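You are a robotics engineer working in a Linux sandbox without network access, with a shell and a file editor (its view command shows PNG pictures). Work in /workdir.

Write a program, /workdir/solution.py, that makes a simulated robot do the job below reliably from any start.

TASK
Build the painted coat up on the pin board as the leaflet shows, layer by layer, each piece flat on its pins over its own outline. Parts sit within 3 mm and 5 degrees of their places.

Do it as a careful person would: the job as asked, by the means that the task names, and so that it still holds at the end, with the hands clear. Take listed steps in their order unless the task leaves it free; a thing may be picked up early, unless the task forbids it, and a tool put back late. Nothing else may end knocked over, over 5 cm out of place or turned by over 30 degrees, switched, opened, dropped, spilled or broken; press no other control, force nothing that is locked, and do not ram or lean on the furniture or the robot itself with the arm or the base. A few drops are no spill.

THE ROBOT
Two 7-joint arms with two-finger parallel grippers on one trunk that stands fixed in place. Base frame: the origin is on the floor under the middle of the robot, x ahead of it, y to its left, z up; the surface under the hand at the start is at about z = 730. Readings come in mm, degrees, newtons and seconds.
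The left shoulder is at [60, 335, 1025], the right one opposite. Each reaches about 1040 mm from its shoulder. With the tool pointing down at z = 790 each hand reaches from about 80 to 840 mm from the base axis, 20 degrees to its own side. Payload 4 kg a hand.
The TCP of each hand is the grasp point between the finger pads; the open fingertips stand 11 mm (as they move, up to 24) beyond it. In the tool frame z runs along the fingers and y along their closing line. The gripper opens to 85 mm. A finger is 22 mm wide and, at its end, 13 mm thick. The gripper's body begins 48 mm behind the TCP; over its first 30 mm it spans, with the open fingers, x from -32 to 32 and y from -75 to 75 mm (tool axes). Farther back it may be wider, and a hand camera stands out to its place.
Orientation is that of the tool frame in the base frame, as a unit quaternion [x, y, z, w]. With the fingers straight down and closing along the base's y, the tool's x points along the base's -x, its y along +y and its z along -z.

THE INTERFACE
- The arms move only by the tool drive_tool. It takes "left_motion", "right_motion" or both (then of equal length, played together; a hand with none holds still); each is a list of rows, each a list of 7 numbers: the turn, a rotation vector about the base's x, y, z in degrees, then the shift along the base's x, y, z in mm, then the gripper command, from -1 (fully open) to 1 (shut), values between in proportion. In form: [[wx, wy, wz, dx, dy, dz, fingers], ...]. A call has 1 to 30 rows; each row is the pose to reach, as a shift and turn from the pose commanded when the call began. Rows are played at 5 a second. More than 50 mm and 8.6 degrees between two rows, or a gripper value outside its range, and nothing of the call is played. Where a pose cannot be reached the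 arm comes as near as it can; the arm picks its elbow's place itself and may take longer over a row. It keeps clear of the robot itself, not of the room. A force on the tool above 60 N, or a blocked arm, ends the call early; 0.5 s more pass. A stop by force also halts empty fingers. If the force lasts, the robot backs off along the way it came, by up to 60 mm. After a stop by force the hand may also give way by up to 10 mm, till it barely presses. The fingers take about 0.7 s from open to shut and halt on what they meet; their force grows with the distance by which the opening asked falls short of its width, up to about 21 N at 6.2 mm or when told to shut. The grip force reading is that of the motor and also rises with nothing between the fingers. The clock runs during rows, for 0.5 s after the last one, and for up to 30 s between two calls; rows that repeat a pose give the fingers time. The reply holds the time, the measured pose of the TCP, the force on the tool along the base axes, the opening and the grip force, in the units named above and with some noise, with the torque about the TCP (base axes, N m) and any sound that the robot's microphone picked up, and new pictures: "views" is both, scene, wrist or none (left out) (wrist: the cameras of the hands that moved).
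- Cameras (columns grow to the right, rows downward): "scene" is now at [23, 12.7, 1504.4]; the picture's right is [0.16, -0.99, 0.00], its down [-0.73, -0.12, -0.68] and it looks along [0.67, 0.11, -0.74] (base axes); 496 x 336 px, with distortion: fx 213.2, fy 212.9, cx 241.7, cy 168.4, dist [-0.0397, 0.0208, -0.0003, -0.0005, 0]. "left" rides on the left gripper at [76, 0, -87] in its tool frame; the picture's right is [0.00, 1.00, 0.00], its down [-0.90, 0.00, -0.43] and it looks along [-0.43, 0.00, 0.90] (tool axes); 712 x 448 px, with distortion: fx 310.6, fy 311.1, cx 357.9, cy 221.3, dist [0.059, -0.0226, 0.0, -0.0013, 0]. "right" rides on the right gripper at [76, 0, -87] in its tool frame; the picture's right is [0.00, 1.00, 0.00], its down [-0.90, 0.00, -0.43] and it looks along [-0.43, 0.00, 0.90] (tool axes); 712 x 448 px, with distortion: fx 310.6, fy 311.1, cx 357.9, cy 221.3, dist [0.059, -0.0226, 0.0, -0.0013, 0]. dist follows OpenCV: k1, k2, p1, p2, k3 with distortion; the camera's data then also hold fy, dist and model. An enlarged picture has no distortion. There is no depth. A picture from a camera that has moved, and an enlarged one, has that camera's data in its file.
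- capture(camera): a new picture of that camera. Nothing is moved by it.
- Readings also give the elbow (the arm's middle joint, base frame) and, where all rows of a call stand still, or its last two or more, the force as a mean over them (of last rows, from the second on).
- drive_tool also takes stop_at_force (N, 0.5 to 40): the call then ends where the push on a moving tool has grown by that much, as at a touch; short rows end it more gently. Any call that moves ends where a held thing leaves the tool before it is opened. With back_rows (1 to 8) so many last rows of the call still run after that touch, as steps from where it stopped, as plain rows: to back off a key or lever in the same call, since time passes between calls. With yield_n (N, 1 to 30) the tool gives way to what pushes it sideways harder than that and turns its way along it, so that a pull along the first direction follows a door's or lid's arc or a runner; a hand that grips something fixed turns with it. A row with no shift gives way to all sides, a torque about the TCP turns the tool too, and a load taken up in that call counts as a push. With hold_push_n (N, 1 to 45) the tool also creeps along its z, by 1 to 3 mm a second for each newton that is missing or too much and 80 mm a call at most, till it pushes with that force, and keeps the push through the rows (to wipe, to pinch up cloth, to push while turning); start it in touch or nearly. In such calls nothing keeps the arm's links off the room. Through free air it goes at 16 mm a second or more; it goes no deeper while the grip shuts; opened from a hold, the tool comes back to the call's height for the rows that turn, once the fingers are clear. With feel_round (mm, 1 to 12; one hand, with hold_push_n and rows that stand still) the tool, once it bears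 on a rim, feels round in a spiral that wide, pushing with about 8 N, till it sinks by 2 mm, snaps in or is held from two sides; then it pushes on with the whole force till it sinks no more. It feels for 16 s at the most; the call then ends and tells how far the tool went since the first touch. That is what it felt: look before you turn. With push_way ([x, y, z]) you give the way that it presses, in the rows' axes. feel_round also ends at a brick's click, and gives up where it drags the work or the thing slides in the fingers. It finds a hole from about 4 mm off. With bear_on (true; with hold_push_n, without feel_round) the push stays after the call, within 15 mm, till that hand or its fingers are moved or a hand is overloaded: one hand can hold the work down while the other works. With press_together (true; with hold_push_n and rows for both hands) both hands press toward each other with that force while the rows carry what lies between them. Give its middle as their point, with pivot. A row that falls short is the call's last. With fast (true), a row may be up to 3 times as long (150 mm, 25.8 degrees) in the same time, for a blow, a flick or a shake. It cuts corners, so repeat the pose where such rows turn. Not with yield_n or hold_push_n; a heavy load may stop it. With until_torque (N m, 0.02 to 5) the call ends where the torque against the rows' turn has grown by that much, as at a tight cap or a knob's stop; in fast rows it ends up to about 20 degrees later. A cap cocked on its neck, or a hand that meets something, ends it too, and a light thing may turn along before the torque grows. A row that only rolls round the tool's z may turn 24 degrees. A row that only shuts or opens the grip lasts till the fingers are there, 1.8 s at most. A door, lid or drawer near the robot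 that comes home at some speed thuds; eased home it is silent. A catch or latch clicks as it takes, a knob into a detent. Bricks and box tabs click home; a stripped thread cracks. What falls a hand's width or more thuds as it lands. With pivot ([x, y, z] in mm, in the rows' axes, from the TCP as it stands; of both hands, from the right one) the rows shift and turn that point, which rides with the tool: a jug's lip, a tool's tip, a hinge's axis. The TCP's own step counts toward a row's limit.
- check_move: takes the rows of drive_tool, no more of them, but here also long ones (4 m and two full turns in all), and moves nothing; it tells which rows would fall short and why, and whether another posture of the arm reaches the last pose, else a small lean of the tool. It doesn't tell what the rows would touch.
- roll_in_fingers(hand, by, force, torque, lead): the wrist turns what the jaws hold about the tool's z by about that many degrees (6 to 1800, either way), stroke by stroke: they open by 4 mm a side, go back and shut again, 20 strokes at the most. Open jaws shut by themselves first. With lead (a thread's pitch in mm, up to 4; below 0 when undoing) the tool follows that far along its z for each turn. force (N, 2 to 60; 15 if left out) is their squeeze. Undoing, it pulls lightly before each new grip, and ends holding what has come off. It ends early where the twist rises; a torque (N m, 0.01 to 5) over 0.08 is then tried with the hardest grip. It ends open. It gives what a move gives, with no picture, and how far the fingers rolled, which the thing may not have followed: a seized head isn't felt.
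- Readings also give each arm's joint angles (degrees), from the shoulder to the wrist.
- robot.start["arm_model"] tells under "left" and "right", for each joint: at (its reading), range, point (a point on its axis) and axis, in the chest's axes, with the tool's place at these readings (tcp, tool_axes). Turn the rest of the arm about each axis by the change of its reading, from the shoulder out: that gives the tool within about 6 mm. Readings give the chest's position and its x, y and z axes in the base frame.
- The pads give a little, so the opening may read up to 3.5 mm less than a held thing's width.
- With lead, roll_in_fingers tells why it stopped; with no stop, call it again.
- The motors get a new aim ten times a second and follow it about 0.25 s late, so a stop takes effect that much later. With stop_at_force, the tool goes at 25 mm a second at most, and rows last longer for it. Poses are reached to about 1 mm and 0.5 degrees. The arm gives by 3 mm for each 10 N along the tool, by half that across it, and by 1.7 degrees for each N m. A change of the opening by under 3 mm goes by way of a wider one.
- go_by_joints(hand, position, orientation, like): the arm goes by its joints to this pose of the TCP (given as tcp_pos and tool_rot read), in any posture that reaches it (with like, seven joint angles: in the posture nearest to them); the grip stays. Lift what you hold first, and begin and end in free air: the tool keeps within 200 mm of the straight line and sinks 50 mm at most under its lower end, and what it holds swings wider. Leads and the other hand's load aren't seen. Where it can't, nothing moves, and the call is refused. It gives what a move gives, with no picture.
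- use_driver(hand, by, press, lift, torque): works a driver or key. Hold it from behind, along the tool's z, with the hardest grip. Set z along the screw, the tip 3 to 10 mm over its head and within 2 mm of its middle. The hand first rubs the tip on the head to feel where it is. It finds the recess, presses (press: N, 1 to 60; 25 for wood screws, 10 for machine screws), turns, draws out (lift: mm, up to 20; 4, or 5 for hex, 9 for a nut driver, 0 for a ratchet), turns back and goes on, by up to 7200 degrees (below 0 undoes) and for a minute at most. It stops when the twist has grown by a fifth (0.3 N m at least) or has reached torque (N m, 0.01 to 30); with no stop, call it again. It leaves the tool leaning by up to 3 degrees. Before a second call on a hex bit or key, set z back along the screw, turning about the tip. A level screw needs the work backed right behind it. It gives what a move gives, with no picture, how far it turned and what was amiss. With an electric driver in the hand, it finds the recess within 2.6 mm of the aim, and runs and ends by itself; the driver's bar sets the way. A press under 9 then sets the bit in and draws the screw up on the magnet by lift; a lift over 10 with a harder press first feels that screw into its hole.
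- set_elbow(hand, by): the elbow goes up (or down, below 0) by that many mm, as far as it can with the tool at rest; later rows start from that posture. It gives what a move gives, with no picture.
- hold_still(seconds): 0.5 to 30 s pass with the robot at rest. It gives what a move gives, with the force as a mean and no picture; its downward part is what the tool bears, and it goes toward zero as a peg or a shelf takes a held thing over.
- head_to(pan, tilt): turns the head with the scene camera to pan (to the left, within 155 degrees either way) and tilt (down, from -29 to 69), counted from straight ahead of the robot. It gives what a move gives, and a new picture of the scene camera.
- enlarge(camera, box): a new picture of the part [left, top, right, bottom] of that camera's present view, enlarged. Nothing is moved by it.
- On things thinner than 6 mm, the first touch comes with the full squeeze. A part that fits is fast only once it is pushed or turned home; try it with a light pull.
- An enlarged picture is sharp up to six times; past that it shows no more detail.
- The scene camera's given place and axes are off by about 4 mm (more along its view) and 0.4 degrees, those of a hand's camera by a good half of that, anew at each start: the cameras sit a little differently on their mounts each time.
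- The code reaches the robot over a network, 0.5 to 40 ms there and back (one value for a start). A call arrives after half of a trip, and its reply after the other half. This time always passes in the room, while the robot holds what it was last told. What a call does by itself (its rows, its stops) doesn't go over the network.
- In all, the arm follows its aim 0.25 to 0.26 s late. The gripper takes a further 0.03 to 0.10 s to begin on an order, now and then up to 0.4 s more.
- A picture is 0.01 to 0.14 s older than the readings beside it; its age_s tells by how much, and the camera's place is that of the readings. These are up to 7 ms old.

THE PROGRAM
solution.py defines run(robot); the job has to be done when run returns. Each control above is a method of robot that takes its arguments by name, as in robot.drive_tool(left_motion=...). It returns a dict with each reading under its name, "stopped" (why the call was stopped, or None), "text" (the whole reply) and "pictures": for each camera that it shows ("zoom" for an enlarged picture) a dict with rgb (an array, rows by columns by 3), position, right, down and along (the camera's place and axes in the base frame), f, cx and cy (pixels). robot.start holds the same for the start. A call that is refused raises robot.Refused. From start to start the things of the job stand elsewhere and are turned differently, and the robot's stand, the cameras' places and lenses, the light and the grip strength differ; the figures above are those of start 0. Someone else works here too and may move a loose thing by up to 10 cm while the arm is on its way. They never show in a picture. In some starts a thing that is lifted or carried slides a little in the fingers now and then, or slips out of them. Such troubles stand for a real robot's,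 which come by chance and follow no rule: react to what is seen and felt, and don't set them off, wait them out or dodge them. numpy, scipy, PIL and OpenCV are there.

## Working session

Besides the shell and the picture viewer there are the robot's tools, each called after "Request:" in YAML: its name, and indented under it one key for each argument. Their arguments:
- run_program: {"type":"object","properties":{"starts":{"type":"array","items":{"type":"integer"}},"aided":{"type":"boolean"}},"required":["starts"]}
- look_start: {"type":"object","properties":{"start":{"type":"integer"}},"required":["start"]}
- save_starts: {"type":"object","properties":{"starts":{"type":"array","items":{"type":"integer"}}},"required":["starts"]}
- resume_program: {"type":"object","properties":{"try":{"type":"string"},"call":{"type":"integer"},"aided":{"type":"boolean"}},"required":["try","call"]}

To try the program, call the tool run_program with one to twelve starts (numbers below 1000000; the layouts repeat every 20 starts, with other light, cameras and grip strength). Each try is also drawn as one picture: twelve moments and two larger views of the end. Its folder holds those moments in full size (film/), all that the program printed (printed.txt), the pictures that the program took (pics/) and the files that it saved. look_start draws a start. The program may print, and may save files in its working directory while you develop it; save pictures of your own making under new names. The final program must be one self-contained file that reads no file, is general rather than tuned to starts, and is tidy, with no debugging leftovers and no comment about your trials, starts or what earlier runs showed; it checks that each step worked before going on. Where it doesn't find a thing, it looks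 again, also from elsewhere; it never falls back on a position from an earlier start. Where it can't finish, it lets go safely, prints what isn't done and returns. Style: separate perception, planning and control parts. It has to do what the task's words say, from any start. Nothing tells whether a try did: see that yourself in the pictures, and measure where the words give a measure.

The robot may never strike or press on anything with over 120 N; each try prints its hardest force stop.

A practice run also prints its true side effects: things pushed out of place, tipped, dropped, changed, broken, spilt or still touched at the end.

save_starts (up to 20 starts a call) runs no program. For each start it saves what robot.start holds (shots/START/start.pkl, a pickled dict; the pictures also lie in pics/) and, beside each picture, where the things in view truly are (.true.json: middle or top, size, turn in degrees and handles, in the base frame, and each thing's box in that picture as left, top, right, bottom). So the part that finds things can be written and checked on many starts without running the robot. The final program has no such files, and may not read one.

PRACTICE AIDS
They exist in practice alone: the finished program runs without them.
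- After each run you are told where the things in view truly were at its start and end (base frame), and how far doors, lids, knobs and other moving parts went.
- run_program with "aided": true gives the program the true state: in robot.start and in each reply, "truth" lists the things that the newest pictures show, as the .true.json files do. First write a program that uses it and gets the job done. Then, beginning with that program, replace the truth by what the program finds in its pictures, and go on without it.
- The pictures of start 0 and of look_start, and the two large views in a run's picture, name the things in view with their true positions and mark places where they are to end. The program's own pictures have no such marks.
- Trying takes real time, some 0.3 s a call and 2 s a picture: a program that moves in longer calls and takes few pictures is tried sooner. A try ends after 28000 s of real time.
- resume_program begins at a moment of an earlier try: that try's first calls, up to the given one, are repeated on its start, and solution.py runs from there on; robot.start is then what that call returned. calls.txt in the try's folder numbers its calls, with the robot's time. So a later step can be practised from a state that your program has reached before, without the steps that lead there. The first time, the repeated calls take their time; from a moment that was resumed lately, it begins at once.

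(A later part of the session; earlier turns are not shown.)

View /workdir/dev/a.png

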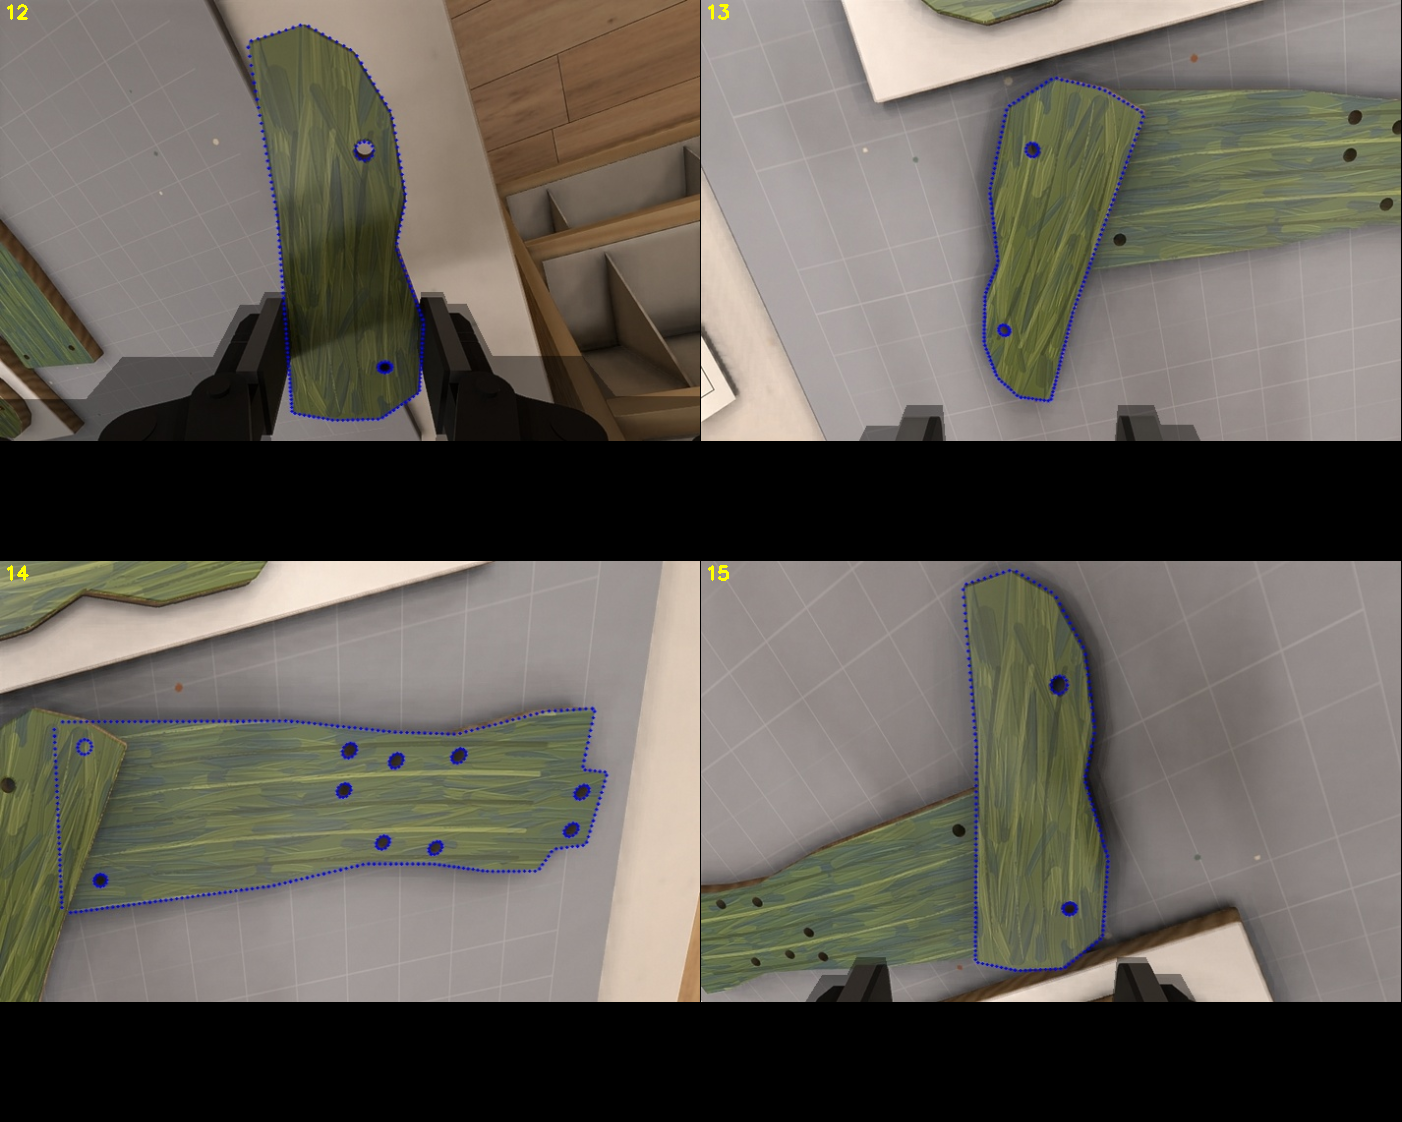

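```bash
cd /workdir; ls; ls dev src; cat src/1_head.py
```

```text
dev
pics
runs
shots
solution.py
src
start0
dev:
a.png
b.png
b1.pkl
b1.py
b2.pkl
b2.py
b3.py
base.py
c1.pkl
c1.py
c2.pkl
c2.py
c3.pkl
c3.py
c3b.pkl
c4.pkl
c4.py
c5.pkl
c5.py
c6.py
cal.pkl
flat.pkl
ld.py
mk.sh
o0.txt
o1.txt
ortho.png
p1.py
poly2.pkl
r1.py
r2.py
r3.py
scenes.png
sh.py
survey.pkl
t0.py
t1.py
t10.py
t11.py
t2.py
t3.py
t4.py
t5.py
t6.py
t7.py
t8.py
t9.py
tail.py
u1.py
upd.py
vis.py

src:
1_head.py
2_see.py
3_plan.py
4_do.py
"""Builds the painted coat on the pin board, layer by layer.

Sections: the kit, geometry, perception, planning, control. Lengths are in mm
and angles in degrees; a pose is a 4 x 4 matrix.
"""
from collections import namedtuple
from functools import lru_cache

import cv2
import numpy as np
from numpy.linalg import inv, norm
from scipy.spatial.transform import Rotation

# ----------------------------------------------------------------------------
# The kit, as the leaflet and the print on the board show it.
# Board frame: origin in the middle of the top face, y toward the collar.
# ----------------------------------------------------------------------------

TABLE_HEIGHT = 730.0
MAT_SIZE = (700.0, 340.0, 8.0)
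BOARD_SIZE = (155.8, 209.9, 12.0)
BOARD_MIDDLE = (0.25, 0.1)
LEAFLET_SIZE, LEAFLET_LEAN = (420.0, 297.0), 27.0
THICKNESS, HOLE_RADIUS, PIN_RADIUS = 9.0, 2.35, 2.0

# x, y and height of each pin.
PINS = np.array([
    (1.29, 90.82, 29), (14.21, 90.83, 29), (-53.28, 57.07, 11), (47.96, 55.91, 11),
    (-53.33, -19.41, 11), (54.71, -16.09, 11), (-13.93, 45.81, 29), (17.01, 44.14, 29),
    (-13.95, 25.0, 38), (13.64, 24.99, 38), (-18.46, 8.69, 38), (-5.5, 8.67, 38),
    (-26.27, -80.24, 29), (19.81, -75.73, 29)])

# Name, layer, paint, pins and outline of each piece, in the order of building.
KIT = [
    ("left sleeve", 1, "green", (2, 4), [
        (-31.87, 88.64), (-44.30, 85.23), (-56.70, 75.11), (-64.05, 60.46), (-63.49, 38.05),
        (-58.01, 19.96), (-66.35, -1.37), (-66.96, -28.37), (-54.57, -41.93), (-37.77, -45.34),
        (-21.79, -40.82), (-23.79, 20.85), (-19.39, 43.79), (-18.32, 84.09)]),
    ("right sleeve", 1, "green", (3, 5), [
        (34.50, 84.09), (20.84, 80.66), (23.33, 37.54), (20.76, -38.54), (36.59, -41.99),
        (53.55, -40.84), (67.08, -27.35), (66.62, 2.70), (57.06, 28.89), (59.24, 43.52),
        (54.84, 64.80), (45.76, 78.43)]),
    ("underlayer", 2, "green", (0, 1, 6, 7, 8, 9, 10, 11, 12, 13), [
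        (-4.79, 97.67), (-6.33, 88.77), (-25.60, 87.44), (-25.88, 71.46), (-20.94, 43.73),
        (-23.28, 22.10), (-29.30, -12.74), (-34.67, -88.24), (-33.44, -90.13), (29.98, -90.23),
        (31.30, -88.11), (26.64, -13.25), (20.89, 20.11), (22.72, 43.99), (27.20, 65.62),
        (28.37, 82.91), (20.65, 86.38), (19.95, 97.59)]),
    ("bodice", 3, "red", (6, 7), [
        (-16.14, 63.12), (-27.60, 57.97), (-47.11, 36.82), (-32.44, 18.23), (-24.40, 33.41),
        (23.30, 33.43), (24.94, 36.49), (32.90, 21.12), (44.69, 31.18), (33.47, 51.24),
        (24.39, 60.36), (15.69, 57.67), (6.42, 50.26), (-6.09, 61.51)]),
    ("collar", 3, "violet", (0, 1), [
        (-6.02, 98.64), (-6.09, 84.10), (7.48, 76.17), (22.14, 85.21), (21.01, 98.65)]),
    ("chestnut skirt panel", 3, "red", (8, 10, 11, 12), [
        (-22.51, 31.39), (-23.64, 20.14), (-29.94, 8.42), (-37.21, -12.01), (-42.48, -33.67),
        (-45.69, -63.85), (-48.29, -98.29), (-16.10, -97.69), (-11.92, -72.00), (-3.61, -28.65),
        (0.30, 5.62), (-0.32, 31.33)]),
    ("brown skirt panel", 3, "red", (9, 13), [
        (1.49, 31.22), (3.55, -23.01), (6.54, -97.04), (40.87, -98.09), (38.16, -58.60),
        (31.84, -7.23), (26.36, 8.11), (21.13, 19.18), (21.56, 31.24)]),
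    ("belt", 4, "cream", (8, 9), [
        (-23.54, 31.76), (-23.51, 18.20), (0.00, 17.66), (23.21, 18.21), (22.64, 32.35),
        (-0.93, 30.68)]),
    ("belt ties", 4, "cream", (10, 11), [
        (-24.04, 15.56), (-26.18, -68.47), (-17.67, -65.57), (-14.99, 1.86), (-7.93, 1.85),
        (-7.55, -47.68), (0.46, -43.69), (0.69, 15.45)]),
]

# Colours as (log R/G, log B/G, log G), counted from the colour of the mat.
COLOURS = [
    ("green", (-0.08, -0.40, -0.20)), ("green", (-0.12, -0.21, -0.20)),
    ("green", (-0.09, -0.10, -0.10)), ("red", (0.53, -0.25, -0.50)),
    ("red", (0.35, -0.15, -0.62)), ("red", (0.24, -0.08, -0.30)),
    ("violet", (0.20, 0.21, -0.40)), ("cream", (0.09, -0.34, 0.30)),
    ("cream", (0.04, -0.21, 0.40)), ("cream", (-0.03, -0.14, 0.50)),
    ("wood", (0.15, -0.27, 0.10)), ("other", (0.20, -0.35, -0.70)),
    ("mat", (0.0, 0.0, 0.0)), ("table", (0.04, -0.08, 0.20)),
    ("other", (0.02, -0.04, -0.70)), ("other", (0.01, -0.03, 0.47)),
]

# Weights on log R, G, B that are higher on a surface than on what lies around it.
CONTRASTS = {
    "green": (-2.0, 3.0, -1.0), "red": (2.0, -3.0, 1.0), "violet": (0.5, -2.5, 2.0),
    "cream": (-0.7, 2.1, -0.7), "wood": (1.0, 1.5, -2.0), "white": (0.0, 0.0, 1.0),
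    "mat": (-3.0, 0.0, 3.0), "light": (0.15, 0.15, 0.15),
}


# ----------------------------------------------------------------------------
# Geometry
# ----------------------------------------------------------------------------

CIRCLE = np.array([(np.cos(k * np.pi / 6), np.sin(k * np.pi / 6)) for k in range(12)])


def shift(x=0.0, y=0.0, z=0.0):
    pose = np.eye(4)
    pose[:3, 3] = x, y, z
    return pose


def turn(x=0.0, y=0.0, z=0.0):
    """The pose that turns by this rotation vector."""
    pose = np.eye(4)
    pose[:3, :3] = cv2.Rodrigues(np.radians([x, y, z]))[0]
    return pose


def frame(x_axis, y_axis, z_axis, origin):
    pose = shift(*origin)
    pose[:3, :3] = Rotation.from_matrix(np.array([x_axis, y_axis, z_axis]).T).as_matrix()
    return pose


def at(pose, origin):
    """The same orientation at another place."""
    return shift(*(np.asarray(origin) - pose[:3, 3])) @ pose


def apply(pose, points):
    return np.asarray(points) @ pose[:3, :3].T + pose[:3, 3]


def rotation_vector(pose):
    return Rotation.from_matrix(pose[:3, :3]).as_rotvec(degrees=True)


def difference(pose, start):
    """Shift and turn, about the parent's axes, that lead from start to pose."""
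    return np.r_[pose[:3, 3] - start[:3, 3], rotation_vector(pose @ inv(start))]


def nudged(pose, step):
    return at(turn(*step[3:]) @ pose, pose[:3, 3] + step[:3])


def wrap(angle):
    return (angle + 180.0) % 360.0 - 180.0


def heading(pose):
    return np.degrees(np.arctan2(pose[1, 0] - pose[0, 1], pose[0, 0] + pose[1, 1]))


def tilt(pose):
    return np.degrees(np.arccos(np.clip(pose[2, 2], -1.0, 1.0)))


def levelled(pose):
    return at(turn(z=heading(pose)), pose[:3, 3])


def raised(points, z=0.0):
    """Points of a plane as points in space."""
    points = np.asarray(points, float)
    return np.concatenate([points, np.full(points.shape[:-1] + (1,), z)], axis=-1)


def rectangle(width, height):
    return np.array([(-1, -1), (1, -1), (1, 1), (-1, 1)]) * [width / 2, height / 2]


def grid(*axes):
    return np.stack(np.meshgrid(*axes, indexing="ij"), axis=-1).reshape(-1, len(axes))


def sides(polygon):
    """Start, direction, outward normal and length of each side."""
    for start, end in zip(polygon, np.roll(polygon, -1, axis=0)):
        length = norm(end - start)
        along = (end - start) / length
        yield start, along, np.array([along[1], -along[0]]), length


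def rim(polygon, spacing, trim=0.0):
    """Points along a polygon's sides, with their outward normals."""
    points, normals = [], []
    for start, along, normal, length in sides(polygon):
        if length > 2.5 * trim:
            steps = np.linspace(trim, length - trim, max(2, int(length / spacing) + 1))
            points.append(start + steps[:, None] * along)
            normals.append(np.tile(normal, (len(steps), 1)))
    return np.concatenate(points), np.concatenate(normals)


def depth_inside(polygon, points):
    """How far each point lies inside a polygon (below 0: outside)."""
    contour = np.asarray(polygon, np.float32)
    return np.array([cv2.pointPolygonTest(contour, (float(p[0]), float(p[1])), True)
                     for p in points])


def fill(image, polygon, value):
    cv2.fillPoly(image, [np.round(np.clip(polygon, -1e4, 1e4) * 16).astype(np.int32)],
                 value, shift=4)


def box(xs, ys, zs):
    return grid(*[np.array(ends, float) for ends in (xs, ys, zs)])


def fingertip(opening):
    """How far the fingertips stand beyond the TCP."""
    return np.sqrt(57.15 ** 2 - (opening / 2 - 5.5) ** 2) - 32.9


def hand_blocks(opening):
    """The hand as boxes in the tool frame: pads, fingers, links, then the rest."""
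    tip, half = fingertip(opening), opening / 2
    paired = [((-11, 11), (half, half + 7), (tip - 37, tip)),
              ((-10, 10), (half + 7, half + 13.5), (tip - 37, tip - 6)),
              ((-15, 15), (half, half + 32), (tip - 56, tip - 37)),
              ((-20, 20), (half, 75), (-85, -33))]
    blocks = [box(xs, side * np.array(ys), zs) for xs, ys, zs in paired for side in (1, -1)]
    return blocks + [box((-20, 20), (-half - 1, half + 1), (-80, -46)),
                     box((-62, 100), (-25, 25), (-125, -78)),
                     box((-50, 50), (-50, 50), (-300, -85))]


class Edges:
    """Edge points of a flat face; the contrast falls along their normals.

    An outline is a list of such edges. Where a wall under the face looks like
    the face, its foot is the edge on the side toward the camera.
    """

    def __init__(self, contrast, rims, wall=0.0):
        self.contrast, self.wall = contrast, wall
        self.points = raised(np.concatenate([points for points, _ in rims]))
        self.normals = raised(np.concatenate([normals for _, normals in rims]))


class Piece:
    """A piece of the coat; its frame lies in the middle of its painted face."""

    def __init__(self, name, layer, paint, pins, outline):
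        self.name, self.layer, self.paint = name, layer, paint
        moments = cv2.moments(np.array(outline, np.float32))
        middle = np.array([moments["m10"], moments["m01"]]) / moments["m00"]
        self.polygon = np.array(outline) - middle
        self.holes = PINS[list(pins), :2] - middle
        self.pin_heights = PINS[list(pins), 2]
        self.place = shift(*middle, layer * THICKNESS)
        self.radius = norm(self.polygon, axis=1).max()
        self.corners = np.r_[raised(self.polygon), raised(self.polygon, -THICKNESS)]
        edge = rim(self.polygon, np.clip(self.radius / 35, 0.8, 2.0), trim=1.0)
        holes = [(hole + HOLE_RADIUS * CIRCLE, -CIRCLE) for hole in self.holes]
        self.outline = [Edges(paint, [edge]), Edges("light", holes)]
        cells = grid(*[np.arange(-self.radius, self.radius, 3.0)] * 2)
        cells = np.r_[cells[depth_inside(self.polygon, cells) > 0], rim(self.polygon, 3.0)[0]]
        self.underside = raised(cells, -THICKNESS)


PIECES = [Piece(*entry) for entry in KIT]
BOARD = rectangle(*BOARD_SIZE[:2]) + BOARD_MIDDLE
MAT = rectangle(*MAT_SIZE[:2])
LEAFLET = rectangle(*LEAFLET_SIZE) + (0.0, LEAFLET_SIZE[1] / 2)
PRINTS = [piece.polygon + piece.place[:2, 3] for piece in PIECES]


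def board_outline():
    """The edges of the board's white: its rim and the rim of the printed coat."""
    rims = [rim(BOARD, 3.0, trim=3.0)]
    for polygon in PRINTS:
        points, normals = rim(polygon, 2.0, trim=1.0)
        bare = np.max([depth_inside(p, points + 2 * normals) for p in PRINTS], axis=0) < -1.5
        rims.append((points[bare], -normals[bare]))
    return [Edges("white", rims)]


BOARD_OUTLINE = board_outline()
MAT_OUTLINE = [Edges("mat", [rim(MAT, 6.0, trim=6.0)], wall=MAT_SIZE[2])]
```

```bash
cd /workdir; cat src/2_see.py
```

```text
# ----------------------------------------------------------------------------
# Perception
# ----------------------------------------------------------------------------

Fit = namedtuple("Fit", "pose quality seen")
Match = namedtuple("Match", "score pose")

INDEPENDENT_POINTS = 80  # neighbouring edge points err together
FLAT = (10.0, 10.0, 0.01, 0.01, 0.01, 5.0)  # slack of a thing that can only slide and turn


def camera_pose(picture):
    return frame(picture["right"], picture["down"], picture["along"], picture["position"])


class View:
    """A picture, the pose of its camera and a mask of what is hidden in it."""

    def __init__(self, picture, pose, tint=(0.0, 0.0, 0.0)):
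        self.pose = pose
        self.logs = np.log(picture["rgb"].astype(np.float32) + 4.0) - np.float32(tint)
        self.focal = np.array([picture["f"], picture.get("fy", picture["f"])])
        self.centre = np.array([picture["cx"], picture["cy"]])
        self.distortion = picture.get("dist")
        self.hidden = np.zeros(self.logs.shape[:2], np.uint8)
        self.contrasts = {}

    def pixels(self, points):
        """Where points of the base frame lie in the picture."""
        local = apply(inv(self.pose), points)
        plane = np.clip(local[..., :2] / np.maximum(local[..., 2:], 1.0), -2.0, 2.0)
        if self.distortion is not None:
            k1, k2, p1, p2 = self.distortion[:4]
            x, y = plane[..., 0], plane[..., 1]
            r2 = np.minimum(x * x + y * y, 2.2)
            plane = plane * (1 + k1 * r2 + k2 * r2 * r2)[..., None] + np.stack(
                [2 * p1 * x * y + p2 * (r2 + 2 * x * x), p1 * (r2 + 2 * y * y) + 2 * p2 * x * y],
                axis=-1)
        return plane * self.focal + self.centre

    def sample(self, image, points):
        """Values of an image at a table of points; NaN where they aren't seen."""
        pixels = self.pixels(points).astype(np.float32)
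        values = cv2.remap(image, pixels, None, cv2.INTER_LINEAR, borderMode=cv2.BORDER_REPLICATE)
        values[cv2.remap(self.hidden, pixels, None, cv2.INTER_NEAREST, borderValue=1) > 0] = np.nan
        return values

    def contrast(self, name):
        if name not in self.contrasts:
            image = self.logs @ np.float32(CONTRASTS[name])
            self.contrasts[name] = cv2.GaussianBlur(image, (0, 0), 0.7)
        return self.contrasts[name]

    def hide(self, corners):
        """Marks what a convex body covers."""
        fill(self.hidden, cv2.convexHull(self.pixels(corners).astype(np.float32))[:, 0], 1)

    def hide_hand(self, tool, opening):
        for block in hand_blocks(opening)[:-3]:
            self.hide(apply(tool, block))

    def hide_piece(self, piece, pose):
        top, bottom = np.split(self.pixels(apply(pose, piece.corners)), 2)
        cover = np.zeros_like(self.hidden)
        for share in np.linspace(0.0, 1.0, 12):
            fill(cover, top + share * (bottom - top), 1)
        self.hidden |= cv2.dilate(cover, np.ones((5, 5), np.uint8))


def colour_shares(logs):
    """For each kind of surface, how surely each pixel shows it."""
    red, green, blue = np.moveaxis(logs, -1, 0)
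    colour = np.stack([red - green, blue - green, green], axis=-1)
    spread = np.float32([0.05, 0.06, 0.25])
    misfit = np.array([(((colour - np.float32(c)) / spread) ** 2).sum(-1) for _, c in COLOURS])
    weights = np.exp(-0.5 * (misfit - misfit.min(axis=0)))
    weights = np.nan_to_num(weights / weights.sum(axis=0))
    return {kind: sum(w for w, (k, _) in zip(weights, COLOURS) if k == kind)
            for kind in dict(COLOURS)}


class Chart:
    """What some views show of a plane, redrawn to scale."""

    def __init__(self, views, plane, size, cell):
        self.plane, self.cell = plane, cell
        self.corner = -np.array(size) / 2
        xs, ys = (np.arange(-length / 2, length / 2, cell) for length in size)
        points = apply(plane, raised(np.stack(np.meshgrid(xs, ys), axis=-1)))
        layers = np.array([view.sample(view.logs, points) for view in views])
        count = np.isfinite(layers).sum(axis=0).astype(np.float32)
        self.seen = count[..., 0] > 0
        self.logs = np.nansum(layers, axis=0) / np.where(count > 0, count, np.nan)
        self.shares = colour_shares(self.logs)

    def stamp(self, polygons, angle, radius):
        """Polygons, turned by an angle, on a square of the chart's scale."""
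        half = int(np.ceil(radius / self.cell))
        fine = np.zeros((3 * (2 * half + 1),) * 2, np.float32)
        for polygon in polygons:
            turned = polygon @ turn(z=angle)[:2, :2].T
            fill(fine, 3 * (turned / self.cell + half) + 1, 1.0)
        return cv2.resize(fine, None, fx=1 / 3, fy=1 / 3, interpolation=cv2.INTER_AREA)

    def search(self, image, patterns, window, apart, count):
        """The best poses within a window for a kernel that is given at several angles."""
        left, top, width, height = window
        part = image[top:top + height, left:left + width]
        scores = np.array([cv2.filter2D(part, -1, kernel, borderType=cv2.BORDER_CONSTANT)
                           for kernel in patterns.values()])
        best, matches = scores.max(axis=0), []
        for _ in range(count):
            row, column = np.unravel_index(best.argmax(), best.shape)
            spot = shift(*(self.corner + self.cell * np.array([left + column, top + row])))
            angle = list(patterns)[scores[:, row, column].argmax()]
            matches.append(Match(float(best[row, column]), self.plane @ spot @ turn(z=angle)))
            cv2.circle(best, (int(column), int(row)), int(apart / self.cell), -1e6, -1)
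        return matches

    def find(self, polygon, kind, ring=6.0):
        """Patches of one kind of surface that have this shape; a score of 1 is perfect."""
        radius, area = norm(polygon, axis=1).max(), cv2.contourArea(np.float32(polygon))
        disc = cv2.getStructuringElement(cv2.MORPH_ELLIPSE, (2 * int(ring / self.cell) + 1,) * 2)
        patterns = {}
        for angle in np.arange(0.0, 360.0, 5 if radius > 40 else 10):
            inside = self.stamp([polygon], angle, radius + ring)
            patterns[angle] = (2 * inside - cv2.dilate(inside, disc)) / inside.sum()
        share, matches = self.shares[kind], []
        patches = cv2.dilate(np.uint8(cv2.blur(share, (3, 3)) > 0.5), disc)
        for *window, _ in cv2.connectedComponentsWithStats(patches)[2][1:]:
            left, top, width, height = window
            size = share[top:top + height, left:left + width].sum() * self.cell ** 2 / area
            if size > 0.3:
                matches += self.search(share, patterns, window, radius / 2, min(int(size) + 1, 4))
        return sorted(matches, key=lambda match: -match.score)


def edge_profiles(view, edges, pose, offsets):
    """The fall of contrast across each edge point, at these offsets along its normal."""
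    points = edges.points.copy()
    facing = ((apply(inv(pose), view.pose[:3, 3]) - points) * edges.normals).sum(axis=1) > 0
    points[facing, 2] -= edges.wall
    along = np.cross([0.0, 0.0, 1.0], edges.normals)[:, None]
    lines = points[:, None] + offsets[None, :, None] * edges.normals[:, None]
    image = view.contrast(edges.contrast)
    values = np.mean([view.sample(image, apply(pose, lines + side * along))
                      for side in (-0.5, 0.0, 0.5)], axis=0)
    return points, values


def find_edges(view, edges, pose, span):
    """Looks within span of each edge point for the step down from the edges' contrast.

    Gives the points, the offset of each step, its height and whether the place is in view.
    """
    pixel = norm(pose[:3, 3] - view.pose[:3, 3]) / view.focal[0]
    step = max(span / 12, pixel / 4)
    reach, width = max(3, round(span / step)), max(2, round(max(span / 3, 2 * pixel) / step))
    offsets = step * np.arange(-reach - 2 * width, reach + 2 * width + 1)
    points, values = edge_profiles(view, edges, pose, offsets)
    seen = np.isfinite(values).all(axis=1)
    taps = np.arange(-2 * width, 2 * width + 1)
    kernel = -taps * np.exp(-(taps / width) ** 2)
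    kernel /= kernel[kernel > 0].sum()
    windows = np.lib.stride_tricks.sliding_window_view(np.nan_to_num(values), len(taps), axis=1)
    fall = windows @ kernel
    near = 1.0 - 0.4 * np.linspace(-1.0, 1.0, fall.shape[1]) ** 2
    peak = np.clip((np.minimum(fall, 0.3) * near + 0.2 * fall).argmax(axis=1), 1, 2 * reach - 1)
    rows = np.arange(len(fall))
    for _ in range(width):
        rise = np.argmax([fall[rows, peak + k] for k in (-1, 0, 1)], axis=0) - 1
        peak = np.clip(peak + rise, 1, 2 * reach - 1)
    before, top, after = (fall[rows, peak + k] for k in (-1, 0, 1))
    fraction = 0.5 * (before - after) / np.minimum(before - 2 * top + after, -1e-9)
    height = np.where(seen & (top >= np.maximum(before, after)), top, 0.0)
    return points, (peak - reach + np.clip(fraction, -1, 1)) * step, height, seen


def edge_equations(view, edges, pose, span):
    """Linear equations that put a model's edges on those which a view shows.

    The unknowns are a step of the pose, a step of the camera in its own frame
    and a swelling of the edges.
    """
    points, offset, height, seen = find_edges(view, edges, pose, span)
    model, normals = apply(pose, points), edges.normals @ pose[:3, :3].T
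    rays = model - view.pose[:3, 3]
    planes = np.cross(np.cross(pose[:3, 2], normals), rays + offset[:, None] * normals)
    planes /= norm(planes, axis=1, keepdims=True)
    axes = view.pose[:3, :3]
    slopes = np.c_[planes, np.radians(np.cross(model - pose[:3, 3], planes)),
                   -planes @ axes, -np.radians(np.cross(rays, planes)) @ axes,
                   (planes * normals).sum(axis=1)]
    return slopes, (planes * rays).sum(axis=1), np.clip(height / 0.15 - 0.2, 0.0, 1.0), seen


def fit_outline(views, outline, pose, spans, slack, anchor=None, camera_slack=1e-4):
    """Fits an outline's pose to the views, searching ever nearer to it.

    slack tells how far each part of the pose may be expected from the anchor.
    With camera_slack the cameras' poses are improved too, by one common step.
    """
    anchor = pose if anchor is None else anchor
    stiffness = 1.0 / np.r_[slack, np.broadcast_to(camera_slack, 6), 0.05] ** 2
    camera, swelling = np.zeros(6), 0.0
    for span in spans:
        slopes, misses, trust, seen = map(np.concatenate, zip(
            *[edge_equations(view, edges, pose, span) for view in views for edges in outline]))
        state = np.r_[difference(pose, anchor), camera, swelling]
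        step = np.r_[np.zeros(12), swelling]
        spread = 0.3 * span * np.sqrt(max(seen.sum() / (INDEPENDENT_POINTS * len(views)), 1.0))
        for scale in (span / 2, span / 4, span / 5, span / 6):
            weights = trust / (1 + ((misses + slopes @ step) / scale) ** 2) / spread ** 2
            step = -np.linalg.solve(
                slopes.T @ (weights[:, None] * slopes) + np.diag(stiffness),
                slopes.T @ (weights * misses) + stiffness * np.r_[state[:12], 0.0])
        pose, camera, swelling = nudged(pose, step[:6]), camera + step[6:12], step[12]
        if np.any(np.asarray(camera_slack) > 1e-4):
            for view in views:
                view.pose = view.pose @ nudged(np.eye(4), step[6:12])
    agreement = trust * np.exp(-0.5 * ((misses + slopes @ step) / (0.3 * spans[-1])) ** 2)
    return Fit(pose, agreement.sum() / max(seen.sum(), 1), seen.mean())


def mat_tint(views, board):
    """The colour in which a camera shows the mat around the board."""
    ring = apply(board, raised(rim(BOARD * 1.2, 5.0)[0], -BOARD_SIZE[2]))[None]
    return np.nanmedian(np.concatenate([view.sample(view.logs, ring)[0] for view in views]), axis=0)


def find_board(views, around, size):
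    """The white board with the printed coat, within a patch of a level plane."""
    chart = Chart(views, shift(*around), size, 4.0)
    light = np.where(chart.seen, chart.logs[..., 2], np.nanmedian(chart.logs[..., 2]))
    light = light - cv2.blur(light, (25, 25))
    light = light / np.sqrt(cv2.blur(light ** 2, (25, 25)) + 0.005)
    patterns = {}
    for angle in np.arange(0.0, 360.0, 5.0):
        white = chart.stamp([BOARD], angle, 160.0) - chart.stamp(PRINTS, angle, 160.0)
        rest = chart.stamp([BOARD * 1.2], angle, 160.0) - white
        patterns[angle] = white / white.sum() - rest / rest.sum()
    fits = [fit_outline(views, BOARD_OUTLINE, match.pose, (12, 8, 6, 5), FLAT)
            for match in chart.search(light, patterns, (0, 0, *light.shape[::-1]), 60.0, 3)]
    return max(fits, key=lambda fit: fit.quality * fit.seen)


def find_mat(views, board):
    chart = Chart(views, board @ shift(z=-BOARD_SIZE[2]), (1100.0, 700.0), 8.0)
    guess = chart.find(MAT, "mat", ring=40.0)[0].pose
    return fit_outline(views, MAT_OUTLINE, guess, (24, 16, 10, 6, 4), FLAT).pose


def find_leaflet(view, mat):
    """The face of the leaflet behind the mat, from the middle of its foot."""
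    points, normals = rim(LEAFLET, 20.0, trim=10.0)
    lean = turn(x=90.0 - LEAFLET_LEAN)
    bands = [apply(lean, raised(points + offset * normals)) for offset in (-5.0, 7.0)]
    spots = raised(grid(np.arange(-250.0, 251.0, 6.0), np.arange(140.0, 340.0, 6.0)))
    facing = mat @ turn(z=0.0 if mat[0, 1] > 0 else 180.0) @ shift(z=-MAT_SIZE[2])
    best = Match(-np.inf, facing)
    for angle in np.arange(-24.0, 25.0, 2.0):
        inner, outer = (view.sample(view.contrast("white"),
                                    apply(facing, spots[:, None] + apply(turn(z=angle), band)))
                        for band in bands)
        score = np.clip(np.nan_to_num(inner - outer), -0.15, 0.15).mean(axis=1)
        if score.max() > best.score:
            best = Match(score.max(), facing @ shift(*spots[score.argmax()]) @ turn(z=angle))
    return best.pose @ lean


def spot_pieces(chart, pieces, least=0.45):
    """Rough poses of the pieces that a chart shows painted side up, each on its own patch."""
    offers = [(match, piece) for piece in pieces
              for match in chart.find(piece.polygon, piece.paint) if match.score > least]
    found = {}
    for match, piece in sorted(offers, key=lambda offer: -offer[0].score):
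        face = apply(match.pose, piece.underside[::4])
        taken = any(np.mean(depth_inside(other.polygon, apply(inv(found[other].pose), face)) > 0)
                    > 0.3 for other in found if other.paint == piece.paint)
        if piece not in found and not taken:
            found[piece] = match
    return found


def measure_piece(views, piece, guess):
    """A piece's whole pose from close views, though the guess be rough and its slope unknown."""
    near = np.clip(piece.radius / 8, 4.0, 8.0)
    slack = (8.0, 8.0, 5.0, 12.0, 12.0, 15.0)
    best = None
    for slope in [(0, 0), (0, 22), (0, -22), (18, 0), (-18, 0)]:
        for spin in {"belt": (0, 180), "collar": (0, 120, 240)}.get(piece.name, (0,)):
            start = guess @ turn(*slope) @ turn(z=spin)
            fit = fit_outline(views, piece.outline, start, (near, near, 3.0, 2.0, 1.4, 1.0, 1.0),
                              slack)
            if best is None or fit.quality > best.quality:
                best = fit
        if best.quality > 0.8 and tilt(best.pose @ inv(guess)) < 4.0:
            break
    return best
```

```bash
cd /workdir; cat src/3_plan.py
```

```text
# ----------------------------------------------------------------------------
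# Planning
# ----------------------------------------------------------------------------

Pinch = namedtuple("Pinch", "pose width cost")
Grasp = namedtuple("Grasp", "side tool width play cost")  # tool: in the piece's frame

DOWN = turn(y=180.0)
CAMERA_MOUNT = frame((0, 1, 0), (-0.902, 0, -0.4317), (-0.4317, 0, 0.902), (75.6, 0, -87))
SHOULDERS = {"left": np.array([60.0, 335.0, 1025.0]), "right": np.array([60.0, -335.0, 1025.0])}
UPPER_ARM, FOREARM, HAND = 421.0, 314.0, 309.5
PAD_WIDTH = 22.0
TRAVEL_HEIGHT = 55.0  # of fingertips and load over the board
RELEASE_PLAY = 2.0  # between a pad and a piece that is let go


class Solid:
    """All that lies under some polygons of a plane."""

    def __init__(self, polygons, cell=0.5):
        points = np.concatenate(polygons)
        self.cell, self.corner = cell, points.min(axis=0) - 40.0
        size = ((points.max(axis=0) + 40.0 - self.corner) / cell).astype(int)
        outside = np.ones(size[::-1], np.uint8)
        for polygon in polygons:
            fill(outside, (polygon - self.corner) / cell, 0)
        self.field = cell * cv2.distanceTransform(outside, cv2.DIST_L2, 5)

    def room(self, points):
        """The least distance of some points; height counts threefold, being known better."""
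        cells = np.rint((points[:, :2] - self.corner) / self.cell).astype(int)
        columns, rows = np.clip(cells, 0, np.array(self.field.shape[::-1]) - 1).T
        return np.maximum(self.field[rows, columns], 3.0 * points[:, 2]).min()


SOLIDS = {piece: Solid([piece.polygon]) for piece in PIECES}
PIN_SOLIDS = {height: Solid([pin[:2] + PIN_RADIUS * CIRCLE for pin in PINS if pin[2] == height])
              for height in set(PINS[:, 2])}
BOARD_SOLID, MAT_SOLID = Solid([BOARD]), Solid([MAT], 1.0)
TABLE_SOLID = Solid([rectangle(4000.0, 4000.0)], 20.0)
LEAFLET_SOLID = Solid([LEAFLET + 10.0 * np.sign(LEAFLET - LEAFLET.mean(axis=0))], 2.0)


class Scene:
    """Where the things are believed to be."""

    def __init__(self):
        self.board = self.mat = self.leaflet = None
        self.loose = {}
        self.built = []

    def place(self, piece):
        return self.board @ piece.place

    def poses(self):
        return {**self.loose, **{piece: self.place(piece) for piece in self.built}}

    def travel_height(self):
        return self.board[2, 3] + TRAVEL_HEIGHT

    def obstacles(self, but=None):
        return [(TABLE_SOLID, self.mat @ shift(z=-MAT_SIZE[2])), (MAT_SOLID, self.mat),
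                (BOARD_SOLID, self.board), (LEAFLET_SOLID, self.leaflet @ shift(z=10.0)),
                *[(solid, self.board @ shift(z=height)) for height, solid in PIN_SOLIDS.items()],
                *[(SOLIDS[piece], pose) for piece, pose in self.poses().items() if piece != but]]


def room(points, pose, obstacles):
    """How far the points of a body at this pose stay from all obstacles."""
    return min(solid.room(apply(inv(place) @ pose, points)) for solid, place in obstacles)


@lru_cache(maxsize=None)
def hand_points(opening):
    """Points on the faces of the hand that can meet what lies under it."""
    points = []
    for block in hand_blocks(opening):
        low, high = block.min(axis=0), block.max(axis=0)
        spacing = 3.0 if high[2] > -30.0 else 12.0
        cells = grid(*[np.linspace(a, b, int((b - a) / spacing) + 2) for a, b in zip(low, high)])
        points.append(cells[(cells[:, 2] == high[2]) | np.isin(cells[:, 0], (low[0], high[0]))])
    return np.concatenate(points)


def hand_room(tool, width, play, obstacles):
    """The room for a hand that opens and shuts around something of this width."""
    return min(room(hand_points(round(opening)), tool, obstacles)
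               for opening in (width + 2 * play, width - 1.0))


def stance(side, tool):
    """A tool's distance, bearing and height from a shoulder, its twist and its lean."""
    x, y = tool[:2, 3] - SHOULDERS[side][:2]
    bearing = np.degrees(np.arctan2(y, x))
    local = turn(z=-bearing) @ tool @ DOWN
    twist = heading(local) % 360.0
    lean = rotation_vector(turn(z=-twist) @ local)[:2]
    return np.array([np.hypot(x, y), bearing, tool[2, 3], twist, *lean])


def tool_in(side, stance):
    distance, bearing, height, twist, *lean = stance
    return (shift(*SHOULDERS[side][:2], height) @ turn(z=bearing) @ shift(distance)
            @ turn(z=twist) @ turn(*lean) @ DOWN)


def strain(side, tool):
    """How near a pose brings an arm to its limits; infinite beyond them."""
    wrist = apply(tool, (0.0, 0.0, -HAND)) - SHOULDERS[side]
    span = norm(wrist)
    if not 262.0 < span < 715.0:
        return np.inf
    outward = wrist / span
    upward = np.array([0.0, 0.0, 1.0]) - outward[2] * outward
    along = (UPPER_ARM ** 2 + span ** 2 - FOREARM ** 2) / (2 * span)
    elbow = along * outward + np.sqrt(UPPER_ARM ** 2 - along ** 2) * upward / norm(upward)
    bend = np.degrees(np.arccos(np.clip((wrist - elbow) @ tool[:3, 2] / FOREARM, -1.0, 1.0)))
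    twist = abs(wrap(stance(side, tool)[3]))
    margins = np.array([(span - 262.0) / 40, (715.0 - span) / 40, (112.0 - bend) / 15,
                        (twist - 10.0) / 50, (norm(wrist[:2]) - 170.0) / 100])
    return np.inf if margins.min() < 0 else 4.0 * (np.maximum(1.0 - margins, 0.0) ** 2).sum()


def lifted(scene, tool, load=()):
    """The pose above this one at which fingertips and load clear the pins."""
    points = np.concatenate([*hand_blocks(0.0)[:4], *hand_blocks(85.0), *load])
    return shift(z=max(scene.travel_height() - apply(tool, points)[:, 2].min(), 0.0)) @ tool


def within_row(tool, last):
    step = difference(tool, last)
    return norm(step[:3]) < 42.0 and norm(step[3:]) < 8.0


def sweep(side, start, end):
    """Tool poses that lead from one stance to another, easing in and out."""
    for count in range(2, 400, 2):
        middle = [start + (end - start) * (0.5 + k * np.pi / 4 / count) for k in (-1, 1)]
        if within_row(*[tool_in(side, part) for part in middle]):
            shares = 0.5 - 0.5 * np.cos(np.linspace(0.0, np.pi, count + 1))
            tools = [tool_in(side, start + share * (end - start)) for share in shares]
            if all(map(within_row, tools[1:], tools)):
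                break
    return tools[1:]


def plan_route(scene, side, start, goal, load=()):
    """Tool poses from a stance to a pose; they swing round the shoulder, clear of the leaflet."""
    end = stance(side, goal)
    direct = sweep(side, start, end)
    if scene.leaflet is None:
        return direct
    points = np.concatenate([hand_points(85), *load])
    leaflet = [(LEAFLET_SOLID, scene.leaflet @ shift(z=10.0))]
    wanted = min(25.0, *[0.8 * room(points, tool, leaflet) for tool in (direct[0], goal)])
    tools = direct
    for limit in max(start[0], end[0]) - np.array([50.0, 100.0, 200.0]):
        if min(room(points, tool, leaflet) for tool in tools) >= wanted:
            break
        inner = [np.r_[min(part[0], max(limit, 300.0)), part[1:]] for part in (start, end)]
        stops = [start, *inner, end]
        tools = [tool for pair in zip(stops, stops[1:]) for tool in sweep(side, *pair)]
    return tools


def viewpoint(side, target, distance, twist, lean):
    """The tool pose whose camera faces a point, the tool leaning out from the shoulder."""
    bearing = stance(side, shift(*target) @ DOWN)[1]
    camera = turn(z=bearing) @ turn(y=-lean) @ turn(z=twist) @ DOWN @ CAMERA_MOUNT
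    sight = camera[:3, :3] @ (0.0, -0.17, 0.985)
    return at(camera, target - distance * sight) @ inv(CAMERA_MOUNT)


def plan_look(scene, side, target, twist):
    """A comfortable pose, of about this twist, for a wide look at a point; with its cost."""
    obstacles, options = scene.obstacles(), []
    for spin, lean in grid(np.arange(60.0, 301.0, 30.0), np.arange(-36.0, 37.0, 12.0)):
        tool = lifted(scene, viewpoint(side, target, 250.0, spin, lean))
        options.append((strain(side, tool) + abs(lean) / 12 + abs(spin - twist) / 60, tool))
    for cost, tool in sorted(options, key=lambda option: option[0]):
        if room(hand_points(85), tool, obstacles) > 30.0:
            return cost, tool
    return np.inf, None


@lru_cache(maxsize=None)
def pinches(piece):
    """The places at which two flat pads hold a piece without turning it."""
    points, best = rim(piece.polygon, 0.5)[0], {}
    for angle in np.arange(0.0, 180.0, 1.5):
        along, across = (points @ turn(z=angle)[:2, :2]).T
        for middle in np.arange(along.min() + 4.0, along.max() - 4.0, 2.0):
            under, near = (abs(along - middle) < PAD_WIDTH / 2 + extra for extra in (0.0, 1.5))
            low, high = across[under].min(), across[under].max()
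            if high - low > 72.0 or np.ptp(across[near]) > high - low + 1.0:
                continue
            upper, lower = along[under & (across > high - 0.5)], along[under & (across < low + 0.5)]
            base = min(upper.max() - lower.min(), lower.max() - upper.min())
            pose = turn(z=angle) @ shift(middle, (low + high) / 2)
            cost = (PAD_WIDTH - base) / 6 + (norm(pose[:2, 3]) / 35) ** 2
            key = angle // 9, middle // 6
            if base > 8.0 and (key not in best or cost < best[key].cost):
                best[key] = Pinch(pose, high - low, cost)
    return list(best.values())


def pinch_tool(pinch, flip, pitch, depth):
    """The tool pose whose pads reach so far down a piece's walls."""
    lean = turn(z=flip) @ turn(y=pitch) @ DOWN
    pad = apply(lean, grid(np.linspace(-PAD_WIDTH / 2, PAD_WIDTH / 2, 12), [0.0],
                           fingertip(pinch.width - 2.0) - np.arange(14.0)))
    low = pad[:, 2].min()
    return pinch.pose @ shift(-pad[pad[:, 2] < low + depth, 0].mean(), 0.0, -depth - low) @ lean


@lru_cache(maxsize=None)
def holds(piece):
    """All ways to hold a piece, the firmest first."""
    ways = [(pinch.cost + abs(pitch) / 8 + (7.0 - depth), pinch, flip, pitch, depth)
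            for pinch in pinches(piece) for flip in (0.0, 180.0)
            for pitch in (0.0, 12.0, -12.0, 25.0, -25.0) for depth in (7.0, 5.5, 4.0)]
    return sorted(ways, key=lambda way: way[0])


def column_strain(side, tool):
    return max(strain(side, tool), strain(side, shift(z=60.0) @ tool))


def plan_grasp(scene, piece, sides, goal=None):
    """The best grasp of a loose piece with which it can also be set down at a goal, or None."""
    obstacles, best = scene.obstacles(but=piece), Grasp(None, None, 0.0, 0.0, np.inf)
    for firmness, pinch, *way in holds(piece):
        if firmness >= best.cost:
            break
        tool = pinch_tool(pinch, *way)
        ends = [pose @ tool for pose in (scene.loose[piece], goal) if pose is not None]
        effort, side = min((sum(column_strain(side, end) for end in ends), side) for side in sides)
        cost = firmness + effort
        if goal is not None and cost < best.cost:
            cost += crowding(hand_room(ends[1], pinch.width, RELEASE_PLAY, obstacles))
        for play in (5.0, 3.5, 2.0):
            if cost + crowding(play) < best.cost:
                total = cost + crowding(min(play, hand_room(ends[0], pinch.width, play, obstacles)))
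                if total < best.cost:
                    best = Grasp(side, tool, pinch.width, play, total)
    return best if best.side else None


def crowding(gap):
    return max(6.0 / gap - 1.5, 0.0) if gap > 0.9 else np.inf


def handier_side(source, goal):
    """The arm that is better placed to carry something from one point to another."""
    def effort(side):
        spans = [np.hypot(*(point - SHOULDERS[side])[:2]) for point in (source, goal)]
        return sum(((span - 480.0) / 100.0) ** 4 for span in spans)
    return min(SHOULDERS, key=effort)


def neighbours(scene, piece):
    """The loose pieces that lie within a finger's reach of one."""
    return [other for other, pose in scene.loose.items() if other is not piece
            and SOLIDS[piece].room(apply(inv(scene.loose[piece]) @ pose, other.underside)) < 25.0]


def distance(piece, pose, other):
    """How far a piece's corners are apart in two poses."""
    return norm(apply(pose, piece.corners) - apply(other, piece.corners), axis=1).max()


def hole_error(piece, offset):
    """How far the holes of a piece are off their pins, given its offset from its place."""
    return norm(apply(offset, raised(piece.holes, -THICKNESS))[:, :2] - piece.holes, axis=1).max()


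def hole_heights(piece, offset):
    return apply(offset, raised(piece.holes))[:, 2]
```

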